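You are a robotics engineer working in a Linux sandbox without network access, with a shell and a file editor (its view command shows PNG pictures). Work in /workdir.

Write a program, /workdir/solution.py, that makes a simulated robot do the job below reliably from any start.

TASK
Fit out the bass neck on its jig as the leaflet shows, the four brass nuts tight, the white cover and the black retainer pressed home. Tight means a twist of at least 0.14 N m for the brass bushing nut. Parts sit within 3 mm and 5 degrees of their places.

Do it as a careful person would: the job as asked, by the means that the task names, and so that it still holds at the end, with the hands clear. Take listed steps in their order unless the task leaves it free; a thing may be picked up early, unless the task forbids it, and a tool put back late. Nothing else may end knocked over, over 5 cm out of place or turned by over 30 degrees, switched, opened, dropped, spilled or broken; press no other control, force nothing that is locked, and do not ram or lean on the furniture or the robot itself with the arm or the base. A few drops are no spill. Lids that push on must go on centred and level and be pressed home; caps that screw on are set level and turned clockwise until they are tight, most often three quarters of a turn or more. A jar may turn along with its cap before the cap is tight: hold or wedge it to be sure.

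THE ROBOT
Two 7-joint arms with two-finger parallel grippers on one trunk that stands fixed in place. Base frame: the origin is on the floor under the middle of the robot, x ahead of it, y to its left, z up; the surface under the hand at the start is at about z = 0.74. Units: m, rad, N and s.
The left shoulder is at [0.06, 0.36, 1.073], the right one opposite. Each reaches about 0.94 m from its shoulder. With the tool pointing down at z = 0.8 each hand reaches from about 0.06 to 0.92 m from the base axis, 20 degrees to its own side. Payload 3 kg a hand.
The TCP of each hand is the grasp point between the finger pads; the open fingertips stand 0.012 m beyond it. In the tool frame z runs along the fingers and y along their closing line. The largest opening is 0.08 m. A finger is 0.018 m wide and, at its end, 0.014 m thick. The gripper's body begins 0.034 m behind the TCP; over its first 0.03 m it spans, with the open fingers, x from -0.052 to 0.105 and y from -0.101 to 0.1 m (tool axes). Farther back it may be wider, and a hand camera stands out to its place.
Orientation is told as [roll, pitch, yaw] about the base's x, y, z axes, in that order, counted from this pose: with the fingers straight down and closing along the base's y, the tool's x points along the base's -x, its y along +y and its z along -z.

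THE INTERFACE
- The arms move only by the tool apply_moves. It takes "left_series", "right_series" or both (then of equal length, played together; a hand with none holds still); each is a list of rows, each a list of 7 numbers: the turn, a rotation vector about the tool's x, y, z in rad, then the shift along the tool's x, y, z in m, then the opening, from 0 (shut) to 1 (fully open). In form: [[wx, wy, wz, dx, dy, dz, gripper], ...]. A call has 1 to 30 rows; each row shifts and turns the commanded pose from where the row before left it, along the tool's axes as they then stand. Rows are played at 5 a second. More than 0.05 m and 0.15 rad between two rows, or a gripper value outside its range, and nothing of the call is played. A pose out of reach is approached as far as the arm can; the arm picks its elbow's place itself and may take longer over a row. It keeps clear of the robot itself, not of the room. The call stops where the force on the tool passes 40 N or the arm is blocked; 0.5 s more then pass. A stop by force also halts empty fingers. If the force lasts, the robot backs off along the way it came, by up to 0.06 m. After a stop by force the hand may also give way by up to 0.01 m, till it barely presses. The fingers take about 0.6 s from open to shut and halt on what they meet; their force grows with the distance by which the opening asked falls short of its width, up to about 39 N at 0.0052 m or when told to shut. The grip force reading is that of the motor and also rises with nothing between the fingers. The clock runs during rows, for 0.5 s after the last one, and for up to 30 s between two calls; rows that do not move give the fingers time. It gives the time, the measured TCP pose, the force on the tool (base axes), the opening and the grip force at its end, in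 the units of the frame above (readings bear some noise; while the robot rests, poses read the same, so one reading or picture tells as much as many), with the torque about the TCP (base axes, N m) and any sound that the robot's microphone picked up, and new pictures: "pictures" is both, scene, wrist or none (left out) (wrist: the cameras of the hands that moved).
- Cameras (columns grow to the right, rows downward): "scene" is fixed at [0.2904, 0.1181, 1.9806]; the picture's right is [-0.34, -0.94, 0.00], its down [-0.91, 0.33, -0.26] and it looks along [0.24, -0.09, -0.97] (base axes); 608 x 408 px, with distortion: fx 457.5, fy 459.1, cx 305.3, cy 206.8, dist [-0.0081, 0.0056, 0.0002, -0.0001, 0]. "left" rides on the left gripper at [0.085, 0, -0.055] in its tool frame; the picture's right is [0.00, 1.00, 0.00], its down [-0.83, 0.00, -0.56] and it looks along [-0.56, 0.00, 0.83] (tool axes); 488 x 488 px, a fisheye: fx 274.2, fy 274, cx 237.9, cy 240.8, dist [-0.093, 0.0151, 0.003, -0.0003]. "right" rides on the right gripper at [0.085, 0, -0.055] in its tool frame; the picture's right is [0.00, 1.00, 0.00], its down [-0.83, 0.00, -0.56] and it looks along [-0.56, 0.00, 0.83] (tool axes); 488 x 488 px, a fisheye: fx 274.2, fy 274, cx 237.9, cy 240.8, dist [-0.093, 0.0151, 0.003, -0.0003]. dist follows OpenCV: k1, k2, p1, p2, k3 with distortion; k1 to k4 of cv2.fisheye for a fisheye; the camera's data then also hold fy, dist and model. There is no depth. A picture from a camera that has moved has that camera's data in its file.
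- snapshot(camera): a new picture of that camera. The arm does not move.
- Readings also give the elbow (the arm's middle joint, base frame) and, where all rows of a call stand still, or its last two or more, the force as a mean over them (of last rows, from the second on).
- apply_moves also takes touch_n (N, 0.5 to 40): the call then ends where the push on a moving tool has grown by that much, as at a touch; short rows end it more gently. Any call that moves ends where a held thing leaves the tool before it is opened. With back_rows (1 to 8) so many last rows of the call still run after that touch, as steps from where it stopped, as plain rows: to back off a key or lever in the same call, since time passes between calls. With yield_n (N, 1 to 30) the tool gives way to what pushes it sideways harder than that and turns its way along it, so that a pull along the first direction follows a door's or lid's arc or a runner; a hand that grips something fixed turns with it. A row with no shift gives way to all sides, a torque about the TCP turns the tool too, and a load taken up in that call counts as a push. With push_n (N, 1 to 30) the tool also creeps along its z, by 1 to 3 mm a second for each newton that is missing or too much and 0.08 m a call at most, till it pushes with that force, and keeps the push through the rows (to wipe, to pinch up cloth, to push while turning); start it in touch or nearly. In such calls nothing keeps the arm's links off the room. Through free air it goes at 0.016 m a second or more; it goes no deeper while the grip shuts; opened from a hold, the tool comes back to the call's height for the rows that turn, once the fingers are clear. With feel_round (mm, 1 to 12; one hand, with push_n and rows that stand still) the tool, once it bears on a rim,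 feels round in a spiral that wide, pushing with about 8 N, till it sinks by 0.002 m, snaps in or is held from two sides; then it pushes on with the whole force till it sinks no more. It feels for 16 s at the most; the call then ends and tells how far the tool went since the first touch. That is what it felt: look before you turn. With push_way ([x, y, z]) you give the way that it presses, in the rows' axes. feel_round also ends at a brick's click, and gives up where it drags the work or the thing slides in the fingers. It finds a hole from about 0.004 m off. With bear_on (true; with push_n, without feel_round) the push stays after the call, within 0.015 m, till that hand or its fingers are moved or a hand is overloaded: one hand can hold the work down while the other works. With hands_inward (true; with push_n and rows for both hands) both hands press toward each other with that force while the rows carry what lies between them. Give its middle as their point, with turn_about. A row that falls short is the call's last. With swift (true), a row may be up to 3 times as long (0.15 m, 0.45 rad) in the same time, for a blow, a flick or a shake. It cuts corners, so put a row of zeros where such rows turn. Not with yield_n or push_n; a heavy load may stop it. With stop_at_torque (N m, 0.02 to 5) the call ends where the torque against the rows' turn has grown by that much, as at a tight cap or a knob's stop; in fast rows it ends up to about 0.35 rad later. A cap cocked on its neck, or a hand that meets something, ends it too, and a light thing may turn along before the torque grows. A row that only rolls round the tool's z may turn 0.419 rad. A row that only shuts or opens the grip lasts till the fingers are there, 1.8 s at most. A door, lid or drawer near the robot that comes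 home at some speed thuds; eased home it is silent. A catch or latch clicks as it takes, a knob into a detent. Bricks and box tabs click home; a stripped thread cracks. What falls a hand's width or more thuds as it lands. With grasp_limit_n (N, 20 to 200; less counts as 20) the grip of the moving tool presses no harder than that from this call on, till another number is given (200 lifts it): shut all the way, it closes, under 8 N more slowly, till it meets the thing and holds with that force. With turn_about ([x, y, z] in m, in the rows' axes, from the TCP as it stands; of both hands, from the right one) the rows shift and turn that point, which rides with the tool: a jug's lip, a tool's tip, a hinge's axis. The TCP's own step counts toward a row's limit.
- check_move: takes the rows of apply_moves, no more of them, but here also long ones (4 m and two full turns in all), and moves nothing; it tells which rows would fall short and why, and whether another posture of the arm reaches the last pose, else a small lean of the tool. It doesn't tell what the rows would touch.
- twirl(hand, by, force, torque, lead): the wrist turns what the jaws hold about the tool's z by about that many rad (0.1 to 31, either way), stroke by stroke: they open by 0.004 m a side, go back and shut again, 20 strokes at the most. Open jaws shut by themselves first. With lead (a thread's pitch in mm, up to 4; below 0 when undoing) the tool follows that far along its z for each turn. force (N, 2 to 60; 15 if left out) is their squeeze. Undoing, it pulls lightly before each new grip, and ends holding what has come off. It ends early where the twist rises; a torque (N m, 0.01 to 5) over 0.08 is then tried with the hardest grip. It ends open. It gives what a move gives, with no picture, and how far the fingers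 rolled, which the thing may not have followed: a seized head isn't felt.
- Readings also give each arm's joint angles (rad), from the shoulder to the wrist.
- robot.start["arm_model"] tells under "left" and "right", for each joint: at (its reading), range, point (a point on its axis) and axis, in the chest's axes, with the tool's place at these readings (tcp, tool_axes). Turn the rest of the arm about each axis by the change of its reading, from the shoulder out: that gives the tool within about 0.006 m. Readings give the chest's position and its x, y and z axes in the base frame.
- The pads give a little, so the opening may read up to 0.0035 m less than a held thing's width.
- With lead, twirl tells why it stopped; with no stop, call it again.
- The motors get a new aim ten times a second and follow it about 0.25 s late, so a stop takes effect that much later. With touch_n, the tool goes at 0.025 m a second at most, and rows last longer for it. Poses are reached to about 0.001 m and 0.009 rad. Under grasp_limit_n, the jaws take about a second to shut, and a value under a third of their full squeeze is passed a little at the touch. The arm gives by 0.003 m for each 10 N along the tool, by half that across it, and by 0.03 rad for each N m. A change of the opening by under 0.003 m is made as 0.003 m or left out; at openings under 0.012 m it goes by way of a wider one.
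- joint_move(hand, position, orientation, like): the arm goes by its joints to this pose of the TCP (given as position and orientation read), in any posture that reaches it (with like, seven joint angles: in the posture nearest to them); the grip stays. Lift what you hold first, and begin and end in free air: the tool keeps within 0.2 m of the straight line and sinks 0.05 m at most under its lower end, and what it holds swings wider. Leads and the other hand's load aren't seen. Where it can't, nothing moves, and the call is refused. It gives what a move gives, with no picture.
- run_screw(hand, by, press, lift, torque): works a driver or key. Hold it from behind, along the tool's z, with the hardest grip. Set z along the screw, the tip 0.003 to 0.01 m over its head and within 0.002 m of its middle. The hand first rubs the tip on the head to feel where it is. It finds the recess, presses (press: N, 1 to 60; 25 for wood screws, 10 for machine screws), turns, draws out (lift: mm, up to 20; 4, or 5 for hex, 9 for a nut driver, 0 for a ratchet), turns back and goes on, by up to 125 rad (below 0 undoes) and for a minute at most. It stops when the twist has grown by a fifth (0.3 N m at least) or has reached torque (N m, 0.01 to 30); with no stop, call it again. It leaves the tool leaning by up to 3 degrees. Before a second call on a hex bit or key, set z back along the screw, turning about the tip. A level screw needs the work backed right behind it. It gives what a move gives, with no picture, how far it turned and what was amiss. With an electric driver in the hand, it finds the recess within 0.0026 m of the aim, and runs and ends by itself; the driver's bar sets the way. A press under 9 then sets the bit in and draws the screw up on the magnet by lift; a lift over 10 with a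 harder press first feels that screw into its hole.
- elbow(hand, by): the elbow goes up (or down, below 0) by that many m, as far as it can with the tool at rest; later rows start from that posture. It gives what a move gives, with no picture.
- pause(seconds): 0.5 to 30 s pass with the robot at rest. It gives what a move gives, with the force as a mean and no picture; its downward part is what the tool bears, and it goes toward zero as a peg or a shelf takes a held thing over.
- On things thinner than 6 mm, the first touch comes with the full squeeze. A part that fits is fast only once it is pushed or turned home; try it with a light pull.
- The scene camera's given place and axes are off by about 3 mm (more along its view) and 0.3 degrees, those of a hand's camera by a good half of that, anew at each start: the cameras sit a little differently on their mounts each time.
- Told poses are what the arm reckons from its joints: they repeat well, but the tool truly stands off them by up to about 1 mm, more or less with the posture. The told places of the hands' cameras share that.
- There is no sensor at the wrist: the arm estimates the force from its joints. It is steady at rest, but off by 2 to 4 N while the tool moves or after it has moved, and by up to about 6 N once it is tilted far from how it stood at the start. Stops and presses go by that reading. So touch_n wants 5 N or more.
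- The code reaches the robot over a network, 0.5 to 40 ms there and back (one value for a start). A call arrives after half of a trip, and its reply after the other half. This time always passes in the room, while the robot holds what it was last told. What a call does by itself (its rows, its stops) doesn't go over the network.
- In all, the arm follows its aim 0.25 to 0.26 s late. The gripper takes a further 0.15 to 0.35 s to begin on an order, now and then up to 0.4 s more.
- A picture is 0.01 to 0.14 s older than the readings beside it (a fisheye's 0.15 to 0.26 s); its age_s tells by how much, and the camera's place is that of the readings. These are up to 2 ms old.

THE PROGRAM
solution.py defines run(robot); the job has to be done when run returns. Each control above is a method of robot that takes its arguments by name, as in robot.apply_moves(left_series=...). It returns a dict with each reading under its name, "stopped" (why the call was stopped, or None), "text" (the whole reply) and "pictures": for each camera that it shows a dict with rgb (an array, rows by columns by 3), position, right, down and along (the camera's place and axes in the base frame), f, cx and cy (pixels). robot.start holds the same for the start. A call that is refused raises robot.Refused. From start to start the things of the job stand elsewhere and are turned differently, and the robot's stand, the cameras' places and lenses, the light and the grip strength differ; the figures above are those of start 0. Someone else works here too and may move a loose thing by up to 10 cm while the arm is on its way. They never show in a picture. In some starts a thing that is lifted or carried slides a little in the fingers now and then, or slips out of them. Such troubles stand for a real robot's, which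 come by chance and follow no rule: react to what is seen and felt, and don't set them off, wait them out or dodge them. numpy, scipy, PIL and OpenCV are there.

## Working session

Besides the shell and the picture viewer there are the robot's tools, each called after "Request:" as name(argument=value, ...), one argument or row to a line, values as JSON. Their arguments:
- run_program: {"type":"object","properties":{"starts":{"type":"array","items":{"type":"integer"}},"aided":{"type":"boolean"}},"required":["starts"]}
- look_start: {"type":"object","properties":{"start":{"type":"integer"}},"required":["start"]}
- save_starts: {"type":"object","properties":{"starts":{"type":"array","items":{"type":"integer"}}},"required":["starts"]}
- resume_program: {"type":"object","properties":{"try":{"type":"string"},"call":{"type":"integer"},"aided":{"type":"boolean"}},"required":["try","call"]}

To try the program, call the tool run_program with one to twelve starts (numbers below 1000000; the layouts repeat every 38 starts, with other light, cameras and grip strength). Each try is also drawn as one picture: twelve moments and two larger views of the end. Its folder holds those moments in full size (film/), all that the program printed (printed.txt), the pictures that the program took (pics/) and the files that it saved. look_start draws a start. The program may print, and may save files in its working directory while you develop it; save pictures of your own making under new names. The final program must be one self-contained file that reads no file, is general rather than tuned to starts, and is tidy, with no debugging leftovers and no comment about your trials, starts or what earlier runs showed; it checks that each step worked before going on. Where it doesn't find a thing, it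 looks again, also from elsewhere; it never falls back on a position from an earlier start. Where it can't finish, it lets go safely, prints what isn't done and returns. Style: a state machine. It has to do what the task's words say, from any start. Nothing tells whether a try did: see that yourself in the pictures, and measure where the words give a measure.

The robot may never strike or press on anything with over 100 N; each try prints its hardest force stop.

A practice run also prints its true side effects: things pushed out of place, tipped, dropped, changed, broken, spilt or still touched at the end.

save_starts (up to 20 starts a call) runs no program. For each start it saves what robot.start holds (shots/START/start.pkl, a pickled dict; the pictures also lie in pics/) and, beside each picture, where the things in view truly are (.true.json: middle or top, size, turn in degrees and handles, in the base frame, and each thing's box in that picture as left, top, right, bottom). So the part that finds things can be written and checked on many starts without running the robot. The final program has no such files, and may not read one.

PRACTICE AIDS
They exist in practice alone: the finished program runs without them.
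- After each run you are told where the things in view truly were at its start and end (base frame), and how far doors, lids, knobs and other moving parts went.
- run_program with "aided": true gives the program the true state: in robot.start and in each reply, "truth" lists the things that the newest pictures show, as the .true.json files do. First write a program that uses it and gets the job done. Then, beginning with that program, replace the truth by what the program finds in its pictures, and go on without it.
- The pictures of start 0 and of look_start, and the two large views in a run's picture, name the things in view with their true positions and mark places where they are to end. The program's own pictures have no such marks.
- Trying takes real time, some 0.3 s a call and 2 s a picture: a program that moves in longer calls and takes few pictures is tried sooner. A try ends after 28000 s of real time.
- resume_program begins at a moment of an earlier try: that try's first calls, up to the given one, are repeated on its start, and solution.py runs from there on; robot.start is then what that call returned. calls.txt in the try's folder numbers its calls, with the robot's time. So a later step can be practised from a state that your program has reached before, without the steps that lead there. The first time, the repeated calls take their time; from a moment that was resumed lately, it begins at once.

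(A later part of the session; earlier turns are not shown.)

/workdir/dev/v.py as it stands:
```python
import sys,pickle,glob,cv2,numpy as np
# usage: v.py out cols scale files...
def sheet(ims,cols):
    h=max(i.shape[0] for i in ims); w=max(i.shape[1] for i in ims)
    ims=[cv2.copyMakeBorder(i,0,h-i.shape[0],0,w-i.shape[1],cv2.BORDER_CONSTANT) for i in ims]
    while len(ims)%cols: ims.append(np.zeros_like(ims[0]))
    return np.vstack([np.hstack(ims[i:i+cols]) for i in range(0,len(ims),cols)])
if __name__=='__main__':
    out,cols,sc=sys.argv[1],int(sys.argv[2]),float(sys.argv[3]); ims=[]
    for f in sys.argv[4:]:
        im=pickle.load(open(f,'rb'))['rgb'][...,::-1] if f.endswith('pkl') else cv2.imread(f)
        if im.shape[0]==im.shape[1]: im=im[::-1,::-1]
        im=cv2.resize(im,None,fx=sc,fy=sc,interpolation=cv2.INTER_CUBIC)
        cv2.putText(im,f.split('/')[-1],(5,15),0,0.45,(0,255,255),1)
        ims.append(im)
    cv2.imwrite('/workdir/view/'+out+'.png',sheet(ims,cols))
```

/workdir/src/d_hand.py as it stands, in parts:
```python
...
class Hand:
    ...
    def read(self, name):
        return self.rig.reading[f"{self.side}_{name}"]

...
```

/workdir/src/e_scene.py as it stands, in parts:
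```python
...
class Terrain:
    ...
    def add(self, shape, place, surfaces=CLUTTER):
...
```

```bash
cd /workdir && cat src/i_skills.py
```

```text
# ---------------------------------------------------------------- looking about

def calibration_views(hand, spot):
    views = ((0, 0.3, 0.17), (-1.57, 0.2, 0.15), (-2.6, 0, 0.17), (1.2, 0.2, 0.15), (0, -0.1, 0.15))
    return [camera_on(spot, distance, yaw * hand.sign, pitch) for yaw, pitch, distance in views]


def survey_views(spot):
    views = ((-0.1, 0.05, 0), (-0.1, -0.15, 0), (-0.1, -0.35, 0), (0.12, -0.35, 1.6), (0.12, -0.17, 2.6), (0.1, 0.03, 2.6))
    return [camera_on(np.r_[spot[:2] + [x, y], TABLE], 0.26, yaw, 0.35) for x, y, yaw in views]


class Scout:
    """Moves the empty hands about above the bench and keeps the knowledge of the bench up to date."""

    def __init__(self, rig):
        self.rig, self.bench = rig, None

    def travel(self, hand, target, room=None, load=np.zeros((0, 3))):
        stations = (room or Room(self.bench.terrain())).route(hand, target, load)
        if not hand.follow(stations, 0.15 if len(load) else 0.24):
            raise Trouble(f"the {hand.side} hand did not get to where it should")

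    def park(self, hand, room=None):
        if not hand.is_parked:
            self.travel(hand, hand.parking, room)

    def use(self, hand):
        """Gets the other hand out of this one's way."""
        self.park(self.rig.other(hand))
        return hand

    def pictures_from(self, hand, tools, room):
        """Pictures from these poses, each drawn in toward the robot as far as reach and room demand."""
        pictures, hand.opening = [], 0.08
        for tool in tools:
            nearer = np.array([hand.drawn_in(tool, by) for by in np.arange(0, 0.3, 0.005)])
            good = (hand.spare_reach(nearer) > 20 * MM) & (room.in_free_air(nearer, 0.08) > 0)
            if good.any():
                self.travel(hand, nearer[good.argmax()], room)
                pictures.append(hand.look())
        return pictures

    def look_at(self, spot, distance, count):
        """Pictures of the spot from so many sides, by the hand that gets there best."""
        room = Room(self.bench.terrain())
        views = {hand: room.viewpoints(hand, spot, distance, count) for hand in self.rig.hands}
        hand = min(views, key=lambda hand: views[hand][0] + count * hand.is_parked)
        return self.pictures_from(self.use(hand), views[hand][1], room)

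    def overview(self, attempt):
        """A picture of each hand from high above, at each attempt from somewhere else."""
        self.rig.go({hand: pose([0.5, 0.125 + 0.275 * hand.sign + 0.03 * attempt, 1.1], pointing(0, 0.15 - 0.1 * attempt))
                     for hand in self.rig.hands})
        return [hand.look() for hand in self.rig.hands]

    def survey(self, attempt):
        """Finds the jig, sets both cameras right by its plate, and finds everything else."""
        overview = self.overview(attempt)
        rough = spot_plate(overview[:1])
        if rough is None:
            raise Trouble("the jig is not in sight")
        self.bench = bench = Bench(rough, find_leaflet(overview, rough))
        room = Room(bench.terrain())
        for hand in (self.rig.left, self.rig.right):
            pictures = self.pictures_from(self.use(hand), calibration_views(hand, rough[:3, 3]), room)
            found = calibrate(pictures, rough)
            if found is None:
                raise Trouble("the jig's plate does not show clearly")
            bench.jig, hand.mount = found
        overview[0].place = overview[0].told @ hand.mount
        wide = overview[:1] + self.pictures_from(hand, survey_views(bench.jig[:3, 3]), room)
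        pictures += wide[1:]
        bench.leaflet, bench.corner = find_leaflet(wide, bench.jig), find_table_corner(wide, bench.jig)
        bench.board, neck = find_board(pictures, bench.jig), find_neck(overview[:1] + pictures)
        if bench.board is None or neck is None:
            raise Trouble("the neck or the parts board is not in sight")
        bench.neck = Part(NECKS, neck)
        self.find_missing(pictures, Plan(bench.corner + 8 * MM, bench.jig[:2, 3] + [0.33, 0.25], 1.5 * MM))

    def examine(self, part, pictures):
        """Books the loose part anew from close up, or strikes it off; the new pictures join the others."""
        close = self.look_at(part.middle, 0.15, 2 + (part.kind is BONES))
        self.bench.loose.remove(part)
        terrain = self.bench.terrain()
        seen = identify(part.kind, part.middle, close + best_pictures(pictures, part.middle, terrain, 1), terrain)
        pictures += close
        if seen.score > LIKELY:
            self.bench.enter(Part(part.kind, seen.place))

    def find_missing(self, pictures, plan):
        """Books the missing parts that the pictures show; doubtful or leaning ones get a closer look."""
        for _ in range(3):
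            found = find_parts(self.bench.missing(), plan, pictures, self.bench.terrain())
            parts = [Part(seen.kind, seen.place) for seen in found]
            self.bench.loose += parts
            expected = self.bench.missing()
            for seen, part in zip(found, parts):
                if seen.score < SURE or seen.kind is BONES or not is_level(seen.place):
                    self.examine(part, pictures)
            if self.bench.missing() == expected:
                break

    def seen_in(self, seat, pictures, guesses=None):
        """The part that the pictures show lying as it should in the seat, or None."""
        kind, terrain = seat.kind, self.bench.terrain(seat.part)
        guesses = guesses or [shifted(self.bench.place_of(seat), UP * height * MM) @ likeness
                              for height in (0, 3, 6) for likeness in likenesses(kind)[:4 if kind is NUTS else 1]]
        loose = slack(1.2, 0.5 * len(pictures), 1.5, 4 * (kind.period > 10))
        seen = max((fit(kind.shape, guess, pictures, loose, (4, 3, 2, 1.5), terrain) for guess in guesses), key=lambda one: one.support)
        part = Part(kind, seen.place)
        return part if seen.support > 0.35 and tones_fit(kind, seen.place, pictures) and self.bench.sits_in(part, seat) else None

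    def search_near(self, spot):
        """Takes stock round the spot: strikes off the loose parts that are gone, and books the missing ones."""
        bench, spot = self.bench, np.r_[np.maximum(spot[:2], self.bench.corner + 60 * MM), TABLE + 20 * MM]
        pictures, plan = self.look_at(spot, 0.22, 3), bench.around(spot, 0.16)
        board = best_fit(BOARD, [bench.board], pictures, slack(6, 0, 0, 3), 0.4)
        bench.board = bench.board if board is None else board
        for part in [part for part in bench.loose if np.abs(part.middle - spot)[:2].max() < 0.15]:
            terrain = bench.terrain(part)
            views = best_pictures(pictures, part.middle, terrain, 3)
            if views:
                seen = refine(part.kind, part.place, views, terrain, is_level(part.place))
                if seen.score < LIKELY or gap(seen.place, part.place)[0] > 2.5 * MM:
                    bench.loose.remove(part)
        self.find_missing(pictures, plan)

    def search_for(self, kind):
        """Looks over the whole table, patch by patch, till a loose part of that kind turns up."""
        for y, x in itertools.product((-0.15, -0.38, 0.08, 0.3, 0.52), (-0.13, 0.1)):
            self.search_near(self.bench.jig[:3, 3] + [x, y, 0])
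            if self.bench.lying(kind):
                return
        raise Trouble(f"a {kind.name} is nowhere to be seen")

    def search_for_neck(self):
        neck = self.bench.neck
        place = find_neck(self.look_at(neck.place[:3, 3], 0.25, 2))
        place = find_neck(self.overview(0)) if place is None else place
        if place is None:
            raise Trouble("the neck is not in sight")
        neck.place = place
        place = best_fit(HEAD, [place], self.look_at(place[:3, 3], 0.16, 2), slack(4, 4, 2, 2), 0.35)
        neck.place = neck.place if place is None else place


# ---------------------------------------------------------------- handling parts

HOVER, LANDING = 42 * MM, 11 * MM


def backed_off(tool, by):
    return tool @ pose([0, 0, -by])


class Load:
    """A part in a hand; held is its pose in the tool's frame, origin where it was picked up."""

    def __init__(self, hand, part, held):
        self.hand, self.part, self.held, self.width, self.origin = hand, part, held, hand.width, part.place

    def is_there(self):
        return self.hand.width > max(self.width - 3.5 * MM, 0.5 * self.width)

    def tool_for(self, place, above=0.0):
        return shifted(place, UP * above) @ inverse(self.held)

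    def correct(self, picture):
        """Corrects the pose in the hand from a picture of that hand, also if the part has slid."""
        shape, view = self.part.kind.shape, [picture.from_tool()]
        best = fit(shape, self.held, view, np.r_[0.6 * MM, 0.3 * MM, 0.6 * MM, np.radians([0.7, 1.5, 1.5])], (3, 2, 1.5, 1.5))
        moves = [pose([x * MM, 0, z * MM]) for x, z in ((0, 0), (3, 0), (-3, 0), (0, 3), (0, -3), (0, 6), (0, 9), (6, 0), (-6, 0))]
        moves += [pose(axes=turn([0, angle, 0])) for angle in (-0.5, -0.25, 0.25, 0.5)]
        guesses = [move @ self.held for move in moves] + [self.held @ pose(yaw=yaw) for yaw in (-0.26, 0.26)]
        wide = max((fit(shape, guess, view, np.r_[2 * MM, 0.5 * MM, 2 * MM, np.radians([2, 8, 5])], (5, 3, 2, 1.5, 1.5))
                    for guess in guesses), key=lambda one: one.support * min(one.count / max(best.count, 1), 1))
        self.held = (wide if wide.support > best.support + 0.1 else best).place


class Handler(Scout):
    """Picks parts up, passes them on, drags them and sets them down. doubt is the spot to look at if that fails."""

    def __init__(self, rig):
        super().__init__(rig)
        self.load, self.doubt, self.failed = None, None, []

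    def check_hold(self):
        if not self.load.is_there():
            raise Trouble(f"the {self.load.part.kind.name} has slipped out of the fingers")

    def carry(self, target):
        load = self.load
        self.travel(load.hand, target, Room(self.bench.terrain(load.part)), apply(load.held, load.part.kind.shape.points[::3]))
        self.check_hold()

    def hover_over(self, hand, part, relative):
        """Brings the hand over a pose that is given in the part's frame."""
        self.doubt = part.middle
        self.failed.append(part.place @ relative)
        self.travel(hand, shifted(backed_off(part.place @ relative, 15 * MM), UP * 30 * MM))
        self.failed.pop()

    def make_sure_of(self, part, picture):
        """Corrects the place of a part that should lie under the hand."""
        loose = slack(2, 0.1, 0, 4 * (part.kind.period > 10)) if is_level(part.place) else slack(1, 0.5, 2, 3)
        seen = fit(part.kind.shape, part.place, [picture], loose, (6, 4, 3, 2, 1.5), self.bench.terrain(part))
        if seen.count > 15 and (seen.support < 0.3 or gap(seen.place, part.place)[0] > 4 * MM):
            raise Trouble(f"the {part.kind.name} is not where it was")
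        part.place = seen.place

    def grasp(self, hand, part, grip):
        """Shuts the fingers on the part that lies between them."""
        miss = (inverse(hand.pose) @ part.place @ grip.tool)[:3, 3] * [1, 0, 1]
        hand.set_opening(0)
        if not -3.4 * MM < hand.width - grip.width < 1.5 * MM:
            hand.set_opening(opening_for(grip.width))
            raise Trouble(f"the fingers did not shut on the {part.kind.name} as they should")
        return Load(hand, part, pose(miss) @ inverse(grip.tool))

    def lift(self, hand, part, grip):
        """Lowers the open fingers round the part, takes hold of it and lifts it a little."""
        tool = part.place @ grip.tool
        self.failed.append(tool)
        grazing = Room(self.bench.terrain(part)).headroom(1, tool[None], skin(finger_boxes(grip.width), 1))[0] < 0.7 * MM
        arrived = hand.go(backed_off(tool, 15 * MM), 0.1)
        if not arrived or hand.ease_to(shifted(tool, -UP * 1.2 * MM * grazing)) > (1.5 + grazing) * MM:
            raise Trouble(f"the fingers were stopped short of the {part.kind.name}")
        self.load = self.grasp(hand, part, grip)
        hand.go(shifted(hand.aim, UP * 15 * MM), 0.04)
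        self.check_hold()
        self.failed.pop()

    def pick_up(self, part, pick):
        hand = self.use(pick.hand)
        hand.opening = opening_for(pick.grip.width)
        self.hover_over(hand, part, pick.grip.tool)
        self.make_sure_of(part, hand.look())
        self.lift(hand, part, pick.grip)

    def let_go(self):
        """Opens the fingers and takes them away."""
        load, self.load = self.load, None
        hand = load.hand
        load.part.place = hand.pose @ load.held
        self.doubt = load.part.middle
        hand.set_opening(opening_for(load.width + 1 * MM))
        hand.follow([backed_off(hand.aim, 15 * MM), shifted(backed_off(hand.aim, 15 * MM), UP * 30 * MM)], 0.1)

    def set_down(self, place):
        """Sets the load down on the bench and looks how it has come to lie."""
        load, hand = self.load, self.load.hand
        self.carry(load.tool_for(place, HOVER))
        load.correct(hand.look())
        hand.go(load.tool_for(place, 8 * MM), 0.08)
        hand.ease_to(load.tool_for(place, -0.5 * MM), 6)
        self.let_go()
        self.examine(load.part, [hand.look()])

    def drag(self, drag):
        """Presses lightly on the part with the shut fingers, draws it along, and looks how it has come to lie."""
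        hand, part, relative = self.use(drag.hand), drag.part, inverse(drag.part.place) @ drag.tool
        hand.opening = 0
        self.hover_over(hand, part, relative)
        self.make_sure_of(part, hand.look())
        hand.go(shifted(part.place @ relative, UP * 8 * MM), 0.1)
        hand.ease_to(shifted(part.place @ relative, -UP * 2 * MM), 5)
        start = hand.pose
        hand.push_down(5, hand.rows(start, shifted(start, drag.shift), math.ceil(np.linalg.norm(drag.shift) / (6 * MM))))
        part.place = shifted(part.place, (hand.pose - start)[:3, 3] * [1, 1, 0])
        hand.go(shifted(hand.aim, UP * HOVER), 0.1)
        self.examine(part, [hand.look()])

    def pass_on(self, taker, grip):
        """Passes the load to the other hand, which takes it in that grip."""
        load, giver, part = self.load, self.load.hand, self.load.part
        ahead = pose([max(self.bench.corner[0] - 0.32, 0), 0, 0])
        waiting = {hand: ahead @ pose([0.44, 0.25 * hand.sign, 1], pointing()) for hand in (giver, taker)}
        given, taken = ahead @ MEETING[giver.side] @ load.held, ahead @ MEETING[taker.side] @ inverse(grip.tool)
        place = nudged(given, step_between(given, taken) / 2)
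        spare = Room(self.bench.terrain(part)).in_free_air([load.tool_for(place), backed_off(place @ grip.tool, 0.12)], 0.05)
        place = shifted(place, UP * max(20 * MM - spare.min(), 0))
        taker.opening = opening_for(grip.width)
        self.carry(waiting[giver])
        self.travel(taker, waiting[taker])
        try:
            if not giver.go(load.tool_for(place), 0.15):
                raise Trouble(f"the {giver.side} hand did not get to the meeting place")
            load.correct(giver.look())
            place = giver.pose @ load.held
            if not taker.follow([backed_off(place @ grip.tool, by) for by in (0.12, 0.04)]):
                raise Trouble(f"the {taker.side} hand did not get to the meeting place")
            self.check_hold()
            part.place = fit(part.kind.shape, place, [taker.look()], slack(1.2, 1.2, 1.5, 1.5), (6, 4, 3, 2, 1.5)).place
            taker.go(backed_off(part.place @ grip.tool, 12 * MM), 0.08)
            if taker.ease_to(part.place @ grip.tool) > 1.5 * MM:
                raise Trouble(f"the fingers were stopped short of the {part.kind.name}")
            self.load = self.grasp(taker, part, grip)
            giver.set_opening(opening_for(load.width + 4 * MM))
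        finally:
            holder = self.load.hand
            for hand in (self.rig.other(holder), holder):
                if hand.aim[2, 2] > -0.9:
                    hand.follow([backed_off(hand.aim, 0.08), waiting[hand]], 0.15)
            self.park(self.rig.other(holder))
        self.check_hold()

    def rid_of_load(self):
        """Sets the load down wherever that can be done in the grip that the hand has."""
        load, hand, part = self.load, self.load.hand, self.load.part
        hand.go(shifted(hand.aim, UP * 25 * MM), 0.05)
        room, grip = Room(self.bench.terrain(part)), Grip(inverse(load.held), load.width, 0, False)
        for above, up in itertools.product((0, 4 * MM, 12 * MM), part.kind.rests):
            places = [load.origin] if part.kind is NECKS else self.bench.resting_places(part, up)
            puts = holds(hand, [grip], [shifted(place, UP * above) for place in places], room)
            if puts:
                self.carry(load.tool_for(puts[0].place, HOVER))
                break
        hand.ease_to(shifted(hand.aim, -UP * 0.15), 6)
        self.let_go()


# ---------------------------------------------------------------- seating and fastening

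NUT_FLATS, THREAD = 19 * MM, 1 * MM
HAND_SPACE = Shape([(disc(300), 0, 150)], cell=10, spacing=500)


class Fitter(Handler):
    """Puts parts into their seats and fastens them."""

    def correct_base(self, seat, picture):
        """Corrects the place of the plate or the headstock that bears the seat, as this camera sees it from here."""
        bench, load = self.bench, self.load
        terrain = bench.terrain(load and load.part)
        if load:
            terrain.add(load.part.kind.shape, picture.tool @ load.held)
        shape, place = (PLATE, bench.jig) if seat.kind is HEADS else (HEAD, bench.neck.place)
        seen = fit(shape, place, [picture], slack(1, 0.3, 0.05, 0.3), (4, 3, 2, 1.5), terrain)
        if seen.support > 0.35 and seen.count > 80:
            if seat.kind is HEADS:
                bench.jig = seen.place
            else:
                bench.neck.place = seen.place

    def insert(self, seat, likeness, attempt):
        """One try at putting the load into the seat from above; tells whether it went in."""
        load, hand, how = self.load, self.load.hand, SEATING[seat.kind]
        picture = hand.look()
        load.correct(picture)
        self.correct_base(seat, picture)
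        goal = self.bench.place_of(seat) @ pose(yaw=(0, 0, 0.025, -0.025)[attempt]) @ likeness
        if np.isinf(Room(self.bench.terrain(load.part)).crowding(load.tool_for(goal, (how.release + 3) * MM)[None], load.width)[0]):
            raise Trouble(f"the {seat.kind.name} lies badly in the fingers")

        def still_to_go():
            return middle_of(seat.kind, hand.pose @ load.held)[2] - middle_of(seat.kind, goal)[2] - how.release * MM

        if not hand.land(load.tool_for(goal, LANDING), 0.3 * MM):
            return False
        hand.ease_to(shifted(hand.aim, -UP * (still_to_go() + 1.2 * MM)))
        if still_to_go() > 2 * MM and how.feel:
            hand.push_down(how.force, [hand.row()] * 3, feel_round=how.feel + attempt // 2)
        self.check_hold()
        return still_to_go() < 2.5 * MM

    def seat_load(self, seat, place):
        """Takes the load to the seat, in which it is to stand like that pose, and leaves it there."""
        load, hand = self.load, self.load.hand
        likeness = inverse(shifted(self.bench.place_of(seat), UP * SEATING[seat.kind].release * MM)) @ place
        for attempt in range(4):
            self.carry(load.tool_for(self.bench.place_of(seat) @ likeness, HOVER))
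            if self.insert(seat, likeness, attempt):
                break
            hand.go(shifted(hand.aim, UP * 20 * MM), 0.05)
        else:
            raise Trouble(f"the {seat.kind.name} does not go into its seat")
        self.let_go()
        self.bench.loose.remove(load.part)
        seat.part = self.seen_in(seat, [hand.look()], [load.part.place, self.bench.place_of(seat) @ likeness])
        seat.part = seat.part or self.seen_in(seat, self.look_at(load.part.middle, 0.15, 2))
        if not seat.part:
            raise Trouble(f"the {seat.kind.name} does not lie in its seat as it should")

    def watch_neck(self, spotter):
        """Brings the spotter's camera to where it sees the headstock, clear of the other hand; gives the room for it."""
        terrain = self.bench.terrain()
        terrain.add(HAND_SPACE, pose(self.rig.other(spotter).pose[:3, 3]))
        room, spotter.opening = Room(terrain), 0.08
        self.travel(spotter, room.viewpoints(spotter, self.bench.neck.place[:3, 3], 0.16, 1)[1][0], room)
        return room

    def sight_neck(self, spotter, guesses):
        """Corrects the neck's place from a new picture."""
        place = best_fit(HEAD, guesses, [spotter.look()], slack(3, 3, 1, 0.7), 0.4)
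        if place is None:
            raise Trouble("the neck is not where it should be")
        self.bench.neck.place = place
        if self.load:
            self.load.held = inverse(self.load.hand.pose) @ place

    def seat_neck(self, seat, pick):
        """One hand lays the neck over the posts while the other's camera guides it."""
        bench, neck, hand, spotter = self.bench, self.bench.neck, pick.hand, self.rig.other(pick.hand)
        hand.opening = opening_for(pick.grip.width)
        self.hover_over(self.use(hand), neck, pick.grip.tool)
        room = self.watch_neck(spotter)
        self.sight_neck(spotter, [neck.place])
        self.park(spotter, room)
        self.lift(hand, neck, pick.grip)
        posts = [one.part.place[:3, 3] - bench.place_of(one)[:3, 3] for one in bench.seats if one.kind is HEADS]
        load, goal = self.load, shifted(bench.place_of(seat), np.mean(posts, 0) * [1, 1, 0])
        self.carry(load.tool_for(goal, 55 * MM))
        neck.place = hand.pose @ load.held
        room = self.watch_neck(spotter)
        self.sight_neck(spotter, [shifted(neck.place, UP * height * MM) for height in (0, -10, 10)])
        for attempt in range(5):
            aside = np.r_[disc(1.6, sides=4)[attempt - 1] * MM * (attempt > 0), 0]
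            for above in (46, 28, 26)[2 * (attempt > 0):]:
                hand.go(load.tool_for(shifted(goal, aside), above * MM), 0.05)
                self.sight_neck(spotter, [hand.pose @ load.held])
            hand.go(load.tool_for(shifted(goal, aside), 25 * MM), 0.05)
            hand.go(shifted(hand.aim, -UP * 13 * MM), 0.02)
            self.sight_neck(spotter, [shifted(hand.pose @ load.held, UP * height * MM) for height in (0, 10)])
            if neck.place[2, 3] < goal[2, 3] + 17 * MM:
                break
        else:
            raise Trouble("the neck does not slip over the posts")
        hand.go(shifted(hand.aim, -UP * (neck.place - goal)[2, 3]), 0.02)
        self.let_go()
        self.park(hand)
        views = [spotter.look()] + self.look_at(goal[:3, 3], 0.16, 2)
        place = best_fit(HEAD, [goal, neck.place], views, slack(2, 2, 1, 0.5), 0.4)
        if place is None or gap(place, goal)[0] > 3 * MM or gap(place, goal)[1] > 0.05:
            raise Trouble("the neck does not lie flat on the machine heads")
        neck.place, seat.part = place, neck

    def upright_at(self, place, yaws, width):
        """The hand and the pose, fingers down and turned by one of the yaws, that serve best at that place."""
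        grips = [Grip(pose(axes=pointing(yaw)), width, 0, True) for yaw in yaws]
        room = Room(self.bench.terrain())
        found = [hold._replace(cost=hold.cost + 0.5 * hand.is_parked) for hand in self.rig.hands for hold in holds(hand, grips, [place], room)]
        if not found:
            raise Trouble("neither hand gets there from straight above")
        best = min(found, key=lambda hold: hold.cost)
        return self.use(best.hand), place @ best.grip.tool

    def press_home(self, seat):
        """Presses on the seated part with the shut fingers and makes sure that it is down."""
        top = pose([0, 0, seat.kind.shape.corners[:, 2].max() + 12 * MM])
        self.doubt = seat.part.middle
        hand, tool = self.upright_at(shifted(self.bench.place_of(seat) @ top, UP * 6 * MM), (math.pi / 2, -math.pi / 2), 0)
        hand.opening = 0
        self.travel(hand, shifted(tool, UP * 10 * MM))
        hand.ease_to(shifted(tool, -UP * 7 * MM))
        for force in (22, 30):
            hand.push_down(force, [hand.row()] * 8)
        proud = hand.pose[2, 3] - (tool[2, 3] - 6 * MM)
        hand.go(shifted(hand.aim, UP * HOVER), 0.1)
        seat.part = self.seen_in(seat, [hand.look()]) or self.seen_in(seat, self.look_at(self.doubt, 0.15, 2))
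        if not seat.part or proud > 1.2 * MM:
            raise Trouble(f"the {seat.kind.name} is not home")
        seat.fastened = True

    def run_down(self, seat):
        """Screws the nut down stroke by stroke till it is so tight that it forces the fingers apart."""
        self.doubt = seat.part.middle
        grip = pose([0, 0, 13.5 * MM], pointing())
        nut = pose(seat.part.place[:3, 3], yaw=yaw_of(seat.part.place[:3, :3] * [1, *[np.sign(seat.part.place[2, 2])] * 2]))
        nut[:3, 3] = np.r_[self.post_under(seat), seat.part.middle[2] - 4 * MM]
        hand, tool = self.upright_at(shifted(nut, UP * (grip[2, 3] + 8 * MM)), np.arange(6) * math.pi / 3 + math.pi / 2, NUT_FLATS)
        hand.opening = 27 * MM
        self.travel(hand, shifted(tool, UP * 25 * MM))
        hand.land(tool, 0.4 * MM)
        if hand.ease_to(shifted(hand.aim, -UP * 8 * MM)) > 2 * MM:
            raise Trouble("the fingers were stopped short of the nut")
        lowest, turned = self.bench.place_of(seat)[2, 3] + grip[2, 3], 0.0
        low, high = self.rig.robot.start["arm_model"][hand.side]["range"][6] + np.array([0.2, -0.2])
        while not seat.fastened and turned < 9 * 2 * math.pi:
            hand.roll(-((hand.read("joint angles")[6] - low) // (math.pi / 3)) * math.pi / 3, 0.41)
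            hand.set_opening(0, grasp_limit_n=27)
            if not 16 * MM < hand.width < 23 * MM:
                break
            start = hand.read("joint angles")[6]
            seat.fastened = self.stroke(hand, high, hand.pose[2, 3] - lowest)
            turned += hand.read("joint angles")[6] - start
            hand.set_opening(27 * MM)
        hand.roll((low + high) / 2 - hand.read("joint angles")[6], 0.41, -HOVER, grasp_limit_n=200)
        seat.part = self.seen_in(seat, [hand.look()]) or self.seen_in(seat, self.look_at(self.doubt, 0.15, 2))
        seat.fastened = seat.fastened and bool(seat.part) and seat.part.middle[2] < middle_of(NUTS, self.bench.place_of(seat))[2] + 2.5 * MM
        if not seat.fastened:
            raise Trouble("a nut is not down tight")

    def post_under(self, seat):
        return (seat.part.middle[:2] + self.bench.place_of(seat)[:2, 3]) / 2

    @staticmethod
    def stroke(hand, end, height):
        """Turns the held nut till the last joint is at the end, following the thread down; tells whether the nut is tight."""
        narrowest, probes = hand.width, 0
        while (angle := end - hand.read("joint angles")[6]) > 0.15:
            if probes:
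                hand.roll(0.08, 0.04)
                probes -= 1
            elif not hand.roll(angle, 0.41 if height > 1.5 * MM else 0.2, THREAD * angle / (2 * math.pi) * (height > 0), stop_at_torque=0.17):
                probes = 7
            if narrowest < NUT_FLATS + 0.3 * MM and hand.width > narrowest + 0.6 * MM:
                return True
            narrowest = min(narrowest, hand.width)
        return False
```

```bash
cd /workdir && cat src/j_job.py dev/harness.py dev/trace.py dev/build.sh dev/lib.py
```

```text
# ---------------------------------------------------------------- the job

State = enum.Enum("State", "SURVEY CLEAR MACHINE_HEADS NECK WASHERS NUTS BONE_NUT RETAINER COVER INSPECT RECOVER DONE STUCK")
KIND_OF = {State.MACHINE_HEADS: HEADS, State.NECK: NECKS, State.WASHERS: WASHERS, State.NUTS: NUTS,
           State.BONE_NUT: BONES, State.RETAINER: RETAINERS, State.COVER: COVERS}
MOST_ROUNDS, MOST_TROUBLES = 30, 8


class Job:
    """The leaflet's steps as a state machine. A round in a state does one thing and names the next state."""

    def __init__(self, robot):
        self.robot, self.fitter = robot, Fitter(Rig(robot))
        self.state = self.interrupted = State.SURVEY
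        self.rounds, self.troubles = collections.Counter(), collections.Counter()

    @property
    def bench(self):
        return self.fitter.bench

    @property
    def planner(self):
        return Planner(self.fitter.rig.hands, self.bench, self.fitter.failed)

    def step(self):
        state = self.state
        handlers = {State.SURVEY: self.survey, State.CLEAR: self.clear, State.INSPECT: self.inspect, State.RECOVER: self.recover}
        if state is not State.RECOVER:
            self.interrupted = state
        self.rounds[self.interrupted] += 1
        try:
            self.state = handlers.get(state, self.fit_next)()
        except (Trouble, self.robot.Refused) as trouble:
            print(f"{state.name}: {trouble}")
            self.troubles[self.interrupted] += 1
            self.state = State.SURVEY if state is State.SURVEY else State.RECOVER
        if self.rounds[self.interrupted] > MOST_ROUNDS or self.troubles[self.interrupted] > MOST_TROUBLES:
            self.state = State.STUCK

    def survey(self):
        self.fitter.survey(self.troubles[State.SURVEY] % 3)
        return State.CLEAR

    def clear(self):
        """Moves out of the way what the machine heads and the neck would hem in."""
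        missing = self.bench.missing()
        if missing:
            self.fitter.search_for(next(iter(missing)))
            return State.CLEAR
        move = self.rounds[State.CLEAR] < 12 and self.planner.clearing_move()
        if not move:
            return State.MACHINE_HEADS
        self.make(move)
        return State.CLEAR

    def fit_next(self):
        """Fastens a seated part of this state's kind, or brings the next one on, or goes on to the next state."""
        kind, fitter = KIND_OF[self.state], self.fitter
        fasten = {NUTS: fitter.run_down, RETAINERS: fitter.press_home, COVERS: fitter.press_home}.get(kind)
        loose_fits = [seat for seat in self.bench.seats if seat.kind is kind and seat.part and not seat.fastened]
        seats, parts = self.bench.open_seats(kind), [self.bench.neck] if kind is NECKS else self.bench.lying(kind)
        if fasten and loose_fits:
            fasten(loose_fits[0])
        elif not seats:
            return State(self.state.value + 1)
        elif not parts:
            fitter.search_for(kind)
        else:
            fitter.doubt = parts[0].middle
            self.make(self.planner.next_move(parts, seats[0]))
        return self.state

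    def make(self, move):
        fitter = self.fitter
        if not move:
            raise Trouble("no grip serves for the part as it lies")
        if isinstance(move, Drag):
            fitter.drag(move)
        elif move.part.kind is NECKS:
            fitter.seat_neck(move.seat, move.pick)
        else:
            fitter.pick_up(move.part, move.pick)
            if move.put.hand is not move.pick.hand:
                fitter.pass_on(move.put.hand, move.put.grip)
            if move.seat:
                fitter.seat_load(move.seat, move.put.place)
            else:
                fitter.set_down(move.put.place)

    def inspect(self):
        """Looks the work over once more, and goes back to the first step whose part is not in its seat."""
        for state, spot in ((State.NUTS, 0), (State.BONE_NUT, COVER_X)):
            pictures = self.fitter.look_at(apply(self.bench.neck.place, [spot * MM, 0, 0]), 0.15, 2)
            kinds = (NUTS, RETAINERS) if state is State.NUTS else (BONES, COVERS)
            for seat in [seat for seat in self.bench.seats if seat.kind in kinds]:
                if not self.fitter.seen_in(seat, pictures) and not self.fitter.seen_in(seat, self.fitter.look_at(seat.part.middle, 0.15, 2)):
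                    self.fitter.doubt, seat.part, seat.fastened = seat.part.middle, None, False
                    self.interrupted = State.NUTS
                    raise Trouble(f"a {seat.kind.name} is out of its seat")
        return State.DONE

    def recover(self):
        """Frees the hands, looks anew at the place of the trouble, and goes back to the step that it broke off."""
        fitter = self.fitter
        self.free_hands()
        if self.interrupted is State.NECK:
            fitter.search_for_neck()
        elif fitter.doubt is not None:
            fitter.search_near(fitter.doubt)
        return self.interrupted

    def free_hands(self):
        fitter = self.fitter
        if fitter.load and fitter.load.is_there():
            fitter.rid_of_load()
        elif fitter.load:
            load, fitter.load = fitter.load, None
            fitter.doubt = load.hand.pose[:3, 3]
            if load.part in self.bench.loose:
                self.bench.loose.remove(load.part)
        for hand in fitter.rig.hands:
            if hand.aim[2, 3] < 0.9:
                hand.go(shifted(hand.aim, UP * 40 * MM), 0.08)

    def finish(self):
        """Takes the hands clear and tells what is not done."""
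        fitter = self.fitter
        try:
            self.free_hands()
            for hand in fitter.rig.hands if self.bench else ():
                fitter.park(hand)
        except (Trouble, self.robot.Refused) as trouble:
            print(f"Clearing the hands: {trouble}")
        if self.state is State.DONE:
            print("The neck is fitted out.")
        else:
            steps = [state.name.lower().replace("_", " ") for state in KIND_OF if state.value >= self.interrupted.value]
            print("Not done:", ", ".join(steps) or "the last inspection")


def run(robot):
    job = Job(robot)
    while job.state not in (State.DONE, State.STUCK):
        job.step()
    job.finish()


# ================= dev harness =================
import pickle, os, sys, time, io, traceback, json
class Proxy:
    def __init__(s, robot, n=0):
        s._r = robot; s.Refused = robot.Refused; s.start = robot.start; s.n = n; s.truth = robot.start.get('truth'); s.verbose = False; s.t = robot.start.get('t', 0)
    def __getattr__(s, name):
        f = getattr(s._r, name)
        def call(**k):
            r = f(**k); s.n += 1
            if r.get('truth'): s.truth = r['truth']
            s.t = r.get('t', s.t)
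            with open('log.txt', 'a') as o:
                kk = {a: (b if not a.endswith('series') else f'{len(b)} rows sum {np.sum(b, 0)[:6].round(4).tolist()} g={b[-1][6]:.3f}') for a, b in k.items() if a != 'pictures'}
                side = 'left' if ('left_series' in k or k.get('hand') == 'left') else 'right'
                extra = ' '.join(f"{x}={r[side + '_' + x]}" for x in ('position', 'orientation', 'force', 'torque', 'width', 'grasp_force') if side + '_' + x in r)
                notes = ' | '.join(l for l in r['text'].split('\n') if not l.startswith(('left_', 'right_', 'chest', 't:', 'truth')) and 'joints allow' not in l)
                o.write(f"{s.n} t={s.t} {name} {kk} -> stop={r.get('stopped')} {extra} :: {notes[:400]}\n")
            return r
        return call
_look = Hand.look
def _saving_look(self, *a, **k):
    p = _look(self, *a, **k); d = dict(p.__dict__); d['rgb'] = p.rgb.astype(np.uint8)
    d = {x: y for x, y in d.items() if x in ('rgb', 'focal', 'centre', 'bend', 'told', 'place', 'tool', 'width', 'tint')}
    d['truth'] = self.rig.robot.truth; d['side'] = self.side
    pickle.dump(d, open(f'p{self.rig.robot.n:04d}_{self.side}.pkl', 'wb')); p.n = self.rig.robot.n
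    return p
Hand.look = _saving_look
def fmt(T): return f"{(T[:3,3]*1e3).round(2).tolist()} {np.degrees(turn_vector(T)).round(2).tolist()}"
def mmdeg(s): return f"{(s[:3]*1e3).round(2).tolist()} {np.degrees(s[3:]).round(2).tolist()}"
_G = globals()
class _P(pickle.Pickler):
    def persistent_id(s, o):
        if isinstance(o, Proxy): return ('robot', None)
        if isinstance(o, State): return ('state', o.name)
        if isinstance(o, type) and _G.get(o.__name__) is o and o.__module__ == _G['__name__']: return ('g', o.__name__)
        if type(o).__module__ == _G['__name__'] and type(o).__name__ in ('Shape', 'Kind'):
            for k, v in _G.items():
                if v is o and k.isupper(): return ('g', k)
def save_state(obj, robot, tag=''):
    with open(f'state_{robot.n:04d}_{tag}.pkl', 'wb') as f: _P(f).dump((robot.n, obj))
def load_state(path, robot):
    class U(pickle.Unpickler):
        def persistent_load(s, p): return robot if p[0] == 'robot' else State[p[1]] if p[0] == 'state' else _G[p[1]]
    n, obj = U(open(path, 'rb')).load(); robot.n = n
    return obj
def true_pose(t):
    c = np.array(t['centre']); y = math.radians(t['yaw']); n = t['name']
    if n == 'machine head': T = pose(c, yaw=y + math.pi / 2) @ pose([-.023, 0, -.027])
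    elif n == 'bass neck': T = pose(c, yaw=y) @ pose([.2935, 0, .001])
    else: T = pose(c, yaw=y + (math.pi / 2 if 'bone' in n else 0)) @ pose([0, 0, -{'headstock washer': .00075, 'bone string nut': .0056, 'brass bushing nut': .004, 'truss rod cover': .005, 'round string retainer': .01}[n]])
    return T
def find_state(robot):
    import glob
    best = None; k = json.loads(state_key(robot.start))
    for f in sorted(glob.glob('/workdir/runs/*/state_*.pkl'), key=os.path.getmtime, reverse=True):
        m = f[:-4] + '.key'
        if not os.path.exists(m): continue
        q = json.loads(open(m).read()); d = abs(q[0] - k[0]) / 1000 + np.abs(np.array(q[1:]) - np.array(k[1:])).max()
        if best is None or d < best[0] - 1e-9: best = (d, f)
    print('resume', k, best)
    if best and best[0] < .004: return load_state(best[1], robot)
def state_key(r): return json.dumps([r.get('t'), r.get('right_position'), r.get('left_position')])
def checkpoint(obj, rig, tag):
    r = rig.reading = rig.robot.pause(seconds=0.5); save_state(obj, rig.robot, tag)
    open(f'state_{rig.robot.n:04d}_{tag}.key', 'w').write(state_key(r))


# ================= dev trace =================
_FITS=[]
_fit=fit
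def fit(shape,guess,pictures,*a,**k):
    r=_fit(shape,guess,pictures,*a,**k); _FITS.append((shape,guess,r)); return r
def _now(): return f"[{_ROBOT.n} t={_ROBOT.t:.0f}]"
def _lean(T): return round(math.degrees(math.acos(np.clip(-T[2,2],-1,1))))
def _wrap(cls,name,after):
    f=getattr(cls,name)
    def g(self,*a,**k):
        _FITS.clear()
        try: r=f(self,*a,**k)
        except Trouble as e:
            try: after(self,a,e)
            except Exception: pass
            raise
        try: after(self,a,r)
        except Exception: traceback.print_exc()
        return r
    setattr(cls,name,g)
def _f(i=-1,only=None):
    F=[x for x in _FITS if only is None or x[0] is only]
    if not F: return '-'
    s,g,r=F[i] if i is not None else max(F,key=lambda x:x[2].support); return f"{mmdeg(step_between(g,r.place))} s={r.support:.2f} n={r.count}"
def _tr(part):
    if not _ROBOT.truth: return ''
    t=min(_ROBOT.truth,key=lambda t:np.linalg.norm(np.array(t['centre'])-part.middle)+(t['name'][:2]!={'wa':'he','ne':'ba','re':'ro','co':'tr'}.get(part.kind.name[:2],part.kind.name[:2])))
    return f" TRUE {t['centre']} {t['yaw']} {t['tilt']}"
_wrap(Handler,'make_sure_of',lambda s,a,r:print(_now(),' sure',a[0].kind.name,_f()))
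_wrap(Handler,'grasp',lambda s,a,r:print(_now(),' grasp w',a[0].width,'want',round(a[2].width,4),'miss',None if isinstance(r,Trouble) else ((r.held@a[2].tool)[:3,3]*1e3).round(2).tolist()))
_wrap(Load,'correct',lambda s,a,r:print(_now(),' inhand',_f(0),'| best',_f(None),'WIDE' if s.held is not _FITS[0][2].place else '',s.hand.width))
_wrap(Fitter,'correct_base',lambda s,a,r:print(_now(),' base',_f()))
_wrap(Fitter,'insert',lambda s,a,r:print(_now(),' insert',r,'off',mmdeg(step_between(s.bench.place_of(a[0])@a[1],s.load.hand.pose@s.load.held))))
_wrap(Scout,'seen_in',lambda s,a,r:print(_now(),' seen_in',a[0].kind.name,len(a[1]),bool(r),_f(None),'off',(lambda T:((T@np.r_[a[0].kind.shape.middle,1])[:3]*1e3-a[0].kind.shape.middle*1e3).round(1).tolist())(inverse(s.bench.place_of(a[0]))@max(_FITS,key=lambda x:x[2].support)[2].place),_tr(r) if r else ''))
_wrap(Fitter,'sight_neck',lambda s,a,r:print(_now(),' neck',_f(None),'to goal',mmdeg(step_between(s.bench.place_of(s.bench.seats[4]),s.bench.neck.place))))
_wrap(Fitter,'seat_neck',lambda s,a,r:print(_now(),' neck end',_f(None),'to goal',mmdeg(step_between(s.bench.place_of(s.bench.seats[4]),s.bench.neck.place))))
_wrap(Scout,'examine',lambda s,a,r:print(_now(),' examine',a[0].kind.name,fmt(a[0].place),'->',[fmt(p.place) for p in s.bench.loose[-1:] if p.kind is a[0].kind and np.linalg.norm(p.middle-a[0].middle)<.03]))
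_wrap(Scout,'search_near',lambda s,a,r:print(_now(),' search_near',a[0].round(3),'missing',{k.name:n for k,n in s.bench.missing().items()}))
_find_parts=find_parts
def find_parts(*a):
    t=time.process_time(); r=_find_parts(*a); print(_now(),f' found in {time.process_time()-t:.0f}s',[(x.kind.name[:4],(middle_of(x.kind,x.place)*1e3).round().tolist(),round(x.score,2),round(math.degrees(tilt_of(x.place)))) for x in r]); return r
_push=Hand.push_down
def _push_down(self,force,rows,**k):
    a=self.pose; _push(self,force,rows,**k)
    print(_now(),' push',force,k,'went',((self.pose-a)[:3,3]*1e3).round(2).tolist(),'z',round(self.pose[2,3]*1e3,1),'F',self.read('force'),[l[:90] for l in self.rig.reading['text'].split('\n') if l.startswith(('heard','stopped'))])
Hand.push_down=_push_down
_stroke=Fitter.stroke
def _stroke2(hand,end,height):
    w,j,n=hand.width,hand.read('joint angles')[6],_ROBOT.n; r=_stroke(hand,end,height)
    print(_now(),f"  stroke h={height*1e3:.1f} w {w}->{hand.width} j {j}->{hand.read('joint angles')[6]} calls {_ROBOT.n-n} T={hand.read('torque')[2]} F={hand.read('force')}",r); return r
Fitter.stroke=staticmethod(_stroke2)
_make=Job.make
def _make2(self,m):
    if isinstance(m,Drag): print(_now(),f"DRAG {m.part.kind.name} {m.hand.side} {m.cost:.1f} lean {_lean(m.tool)} by {(m.shift*1e3).round()}")
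    elif m: print(_now(),f"MOVE {m.part.kind.name} {(m.part.middle*1e3).round().tolist()} {'seat' if m.seat else 'spot'} {m.pick.hand.side}>{m.put.hand.side} cost {m.cost:.1f} lean {_lean(m.pick.place@m.pick.grip.tool)},{_lean(m.put.place@m.put.grip.tool)} w{m.pick.grip.width*1e3:.0f} p{m.pick.grip.penalty:.1f}")
    return _make(self,m)
Job.make=_make2
class _Tee:
    def __init__(s,o): s.o=o
    def write(s,t):
        with open('trace.txt','a') as f: f.write(t)
    def flush(s): pass
STOP_AT=None; RESUME=False
def run(robot):
    global _ROBOT
    out=sys.stdout; sys.stdout=_Tee(out); t0=time.time()
    _ROBOT=robot=Proxy(robot); job=None
    try:
        job=(find_state(robot) if robot.start.get('t',0)>1 else None) or Job(robot)
        if robot.start.get('t',0)>1: job.fitter.rig.reading=robot.start
        last=job.state
        while job.state not in (State.DONE,State.STUCK) and job.state.name!=STOP_AT:
            job.step()
            if job.state is not last or job.state is State.NUTS:
                checkpoint(job,job.fitter.rig,job.state.name); print(_now(),'STATE',job.state.name,f'real {time.time()-t0:.0f}'); last=job.state
        if job.state.name!=STOP_AT: job.finish()
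    except Exception: traceback.print_exc(file=sys.stdout); print('CRASH',traceback.format_exc()[-600:],file=out)
    finally: sys.stdout=out
    print(job and job.state, job and {k.name:v for k,v in job.troubles.items() if v}, _now(), f'real {time.time()-t0:.0f}')
#!/bin/bash
# build.sh [dev files...] -> solution.py
cd /workdir; cat src/*.py > solution.py
if [ $# -gt 0 ]; then cat dev/harness.py >> solution.py; for f in "$@"; do cat dev/$f >> solution.py; done; fi
python3 -m py_compile solution.py && wc -l solution.py
"""loads the src parts into one namespace for offline work"""
import sys,glob,pickle,os
sys.path.insert(0,'/workdir/dev')
for _f in sorted(glob.glob('/workdir/src/*.py')): exec(compile(open(_f).read(),_f,'exec'))
from v import sheet
def ori2R(o): return Rotation.from_euler('xyz',o).as_matrix()@FINGERS_DOWN
def P(f,mount=None):
    import re
    d=pickle.load(open(f,'rb'))
    if 'told' in d:
        p=Picture.__new__(Picture); p.__dict__.update(d); p.rgb=p.rgb.astype(np.float32)
        p.tool=p.told@inverse(CAMERA_SEAT)
        if mount is not None: p.place=p.told@mount
    else:
        p=Picture(d,0.08,np.eye(4) if mount is None else mount,None); p.truth=d.get('truth')
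    p.name=f
    return p
def PP(g,mount=None): return [P(f,mount) for f in sorted(glob.glob('/workdir/runs/'+g))]
def gam(im,g=0.6): return (255*(np.clip(im,0,255)/255.)**g).astype(np.uint8)
def zoom(p,at,half,n=400,things=(),g=.7,terrain=None):
    at=np.array(at,float); a=at-p.eye; d=np.linalg.norm(a); a/=d
    r=-p.place[:3,0]; r=unit(r-a*(r@a)); dn=np.cross(a,r)
    t=(np.arange(n)+.5)/n*2-1; X,Y=np.meshgrid(t*half,t*half)
    im=gam(p.sample(p.project(at+X[...,None]*r+Y[...,None]*dn),how=cv2.INTER_CUBIC)[...,::-1],g).copy()
    for S,T in things:
        idx,_,_=visible_edges(S,T,p,terrain); Q=apply(T,S.points[idx])-p.eye; Q=Q/(Q@a)[:,None]*d
        for q in Q: cv2.circle(im,(int((q@r/half+1)/2*n),int((q@dn/half+1)/2*n)),1,(0,0,255),-1)
    return im
def ortho(p,T,half,res=0.00025,grid=0.01,g=0.7):
    hx,hy=(half,half) if np.isscalar(half) else half
    a=np.arange(-hx,hx,res)+res/2; b=np.arange(hy,-hy,-res)-res/2; A,B=np.meshgrid(a,b)
    im=gam(p.sample(p.project(apply(T,np.stack([A,B,0*A],-1))),how=cv2.INTER_CUBIC)[...,::-1],g).copy()
    if grid:
        for x in np.arange(-int(hx/grid),int(hx/grid)+1)*grid:
            for y in np.arange(-int(hy/grid),int(hy/grid)+1)*grid:
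                cv2.circle(im,(int(round((x+hx)/res-.5)),int(round((hy-y)/res-.5))),3 if abs(x)+abs(y)<1e-9 else 1,(0,255,255),-1)
    return im
def show(ims,cols,name='a'): cv2.imwrite(f'/workdir/view/{name}.png',sheet(ims,cols))
def fmt(T): return f"{(T[:3,3]*1e3).round(2).tolist()} {np.degrees(turn_vector(T)).round(2).tolist()}"
def fitpar(make,par,Ts,views,free,dof=slack(3,3,0,3),reaches=(3,2,1.5,1.5),terrain=None):
    """shape parameters + one pose per group of views"""
    par=dict(par); Ts=list(Ts); use=np.nonzero(dof>0)[0]
    for reach in reaches:
        S=make(par); D=[]
        for k in free:
            p2=dict(par); p2[k]+=1e-4; D.append((make(p2).points-S.points)/1e-4)
        A=[];b=[];w=[]
        for gi,(T,vs) in enumerate(zip(Ts,views)):
            for v in vs:
                idx,px,n=visible_edges(S,T,v,terrain)
                if not len(idx): continue
                off,cl=nearest_edges(v,px,n,reach); pts=apply(T,S.points[idx])
                pull=np.stack([((v.project(pts+1e-5*a)-px)*n).sum(1)/1e-5 for a in np.eye(3)],1)
                J=np.zeros((len(idx),len(free)+len(use)*len(Ts)))
                for j,d in enumerate(D): J[:,j]=((d[idx]@T[:3,:3].T)*pull).sum(1)
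                J[:,len(free)+gi*len(use):][:,:len(use)]=np.c_[pull,np.cross(pts-T[:3,3],pull)][:,use]*dof[use]
                A.append(J);b.append(off);w.append(cl)
        A,b,w=map(np.concatenate,(A,b,w)); x=np.zeros(A.shape[1])
        for wd in (reach,.5*reach,.3*reach,.3*reach,.3*reach):
            W=w/(1+((b-A@x)/wd)**2); x=np.linalg.solve(A.T@(W[:,None]*A)+np.eye(len(x))*2,A.T@(W*b))
        for j,k in enumerate(free): par[k]+=x[j]
        for gi in range(len(Ts)):
            st=np.zeros(6); st[use]=x[len(free)+gi*len(use):][:len(use)]*dof[use]; Ts[gi]=nudged(Ts[gi],st)
    print({k:round(float(v),2) for k,v in par.items()},'support',np.mean(w*np.exp(-((b-A@x)/.9)**2)).round(3))
    return par,Ts
def cal(g,G,n=None):
    V=PP(g,np.eye(4)); G,m=calibrate(V if n is None else V[n],G); return G,m
_C={}
def data(s):
    """calibrated pictures, plate and start truth of a data run"""
    f=f'/workdir/dev/cal{s}.pkl'
    V=[v for v in PP(f'018_start{s}/p0*right.pkl',np.eye(4))]
    if not os.path.exists(f):
        import re,ast
        t=open(f'/workdir/runs/018_start{s}/printed.txt').read(); a=[ast.literal_eval(x) for x in re.findall(r'\[[^\]]*\]',t.split('\n')[0])]
        pickle.dump((pose(np.array(a[0])*MM,turn(np.radians(a[1]))),pose(np.array(a[2])*MM,turn(np.radians(a[3])))),open(f,'wb'))
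    G,m=pickle.load(open(f,'rb'))
    tint=table_tint(V[0].rgb)
    for v in V: v.place=v.told@m; v.tint=tint
    from tr import truth
    T=truth(s)
    if s==2: V=V[:-5]
    return V,G,T
STARTS=(2,9,10,12,15,18,19,20,21,24,25,32)
```

```bash
cd /workdir && cat > dev/names.py <<'E'
import ast,builtins,sys,symtable,glob,re
src=''.join(open(f).read() for f in sorted(glob.glob('/workdir/src/*.py')))
top=symtable.symtable(src,'s','exec'); G={s.get_name() for s in top.get_symbols() if s.is_assigned() or s.is_imported() or s.is_namespace()}
used=set()
def walk(t):
    for s in t.get_symbols():
        if s.is_global() and s.is_referenced():
            used.add(s.get_name())
            if s.get_name() not in G and not hasattr(builtins,s.get_name()): print('undefined',s.get_name(),'in',t.get_name())
        if t.get_type()==symtable.SymbolTableType.FUNCTION and s.is_local() and not s.is_referenced() and s.get_name() not in ('_','self','.0','cls') and not any(s.get_name() in [x.get_name() for x in c.get_symbols()] for c in t.get_children()): print('unused local',s.get_name(),'in',t.get_name())
    for c in t.get_children(): walk(c)
walk(top); print('unused globals',[g for g in G-used if len(re.findall(r'\b'+g+r'\b',src))<2])
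T=ast.parse(src); stored={n.attr for n in ast.walk(T) if isinstance(n,ast.Attribute) and isinstance(n.ctx,ast.Store)}|{n.name for n in ast.walk(T) if isinstance(n,ast.FunctionDef)}
loaded={n.attr for n in ast.walk(T) if isinstance(n,ast.Attribute) and isinstance(n.ctx,ast.Load) and not (isinstance(n.value,ast.Name) and n.value.id in('np','cv2','math','State','itertools','functools','ndimage','Rotation','copy'))}
print('foreign attrs',sorted(loaded-stored))
print('unused defs',[n for n in stored if len(re.findall(r'\b'+n+r'\b',src))<2])
print('long lines',sum(len(l)>130 for l in src.split('\n')))
E
python3 dev/names.py; dev/build.sh trace.py; ls runs | tail -5
```

```text
unused local angle in edge_maps
unused local clear in edge_maps
unused local widest in calibrate
unused local plate in misfit
unused local mount in misfit
unused local rest in go
unused local count in go
unused local yaw in between
unused local rest in between
unused local shape in best_fit
unused local pictures in best_fit
unused local loose in best_fit
unused local leaning in attitudes
unused local terrain in sunk
unused local points in tones_fit
unused local points in groove_depth
unused local beside in groove_depth
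unused local pull in route
unused local distance in viewpoints
unused local seating in best_carry
unused local facing in best_handover
unused local side in genexpr
unused local flip in likenesses
unused local kind in open_seats
unused local kind in lying
unused local place in goals
unused local hand in calibration_views
unused local spot in calibration_views
unused local spot in survey_views
unused local tool in pictures_from
unused local spot in look_at
unused local distance in look_at
unused local attempt in overview
unused local above in rid_of_load
unused local width in upright_at
unused local grips in upright_at
unused local room in upright_at
unused local kinds in inspect
unused globals ['run']
foreign attrs ['CORNER', 'Counter', 'Enum', 'Refused', 'SIZE', 'T', '_replace', 'all', 'any', 'append', 'apply_moves', 'argmax', 'argmin', 'as_matrix', 'as_rotvec', 'astype', 'cholesky', 'cost', 'default_rng', 'depths', 'feel', 'filled', 'firmness', 'fitting', 'force', 'get', 'grip', 'inv', 'items', 'join', 'least_squares', 'lower', 'masked_array', 'max', 'mean', 'median', 'min', 'namedtuple', 'norm', 'outer', 'penalty', 'pick', 'pop', 'put', 'ravel', 'release', 'remove', 'replace', 'reshape', 'round', 'score', 'seat', 'shift', 'size', 'solve', 'sort', 'spot', 'start', 'sum', 'support', 'take', 'tolist', 'transpose', 'uniform', 'value', 'values', 'x', 'yaws']
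unused defs ['owner', 'run', 'on_level']
long lines 21
2253 solution.py
018_start21
018_start24
018_start25
018_start32
018_start9
```

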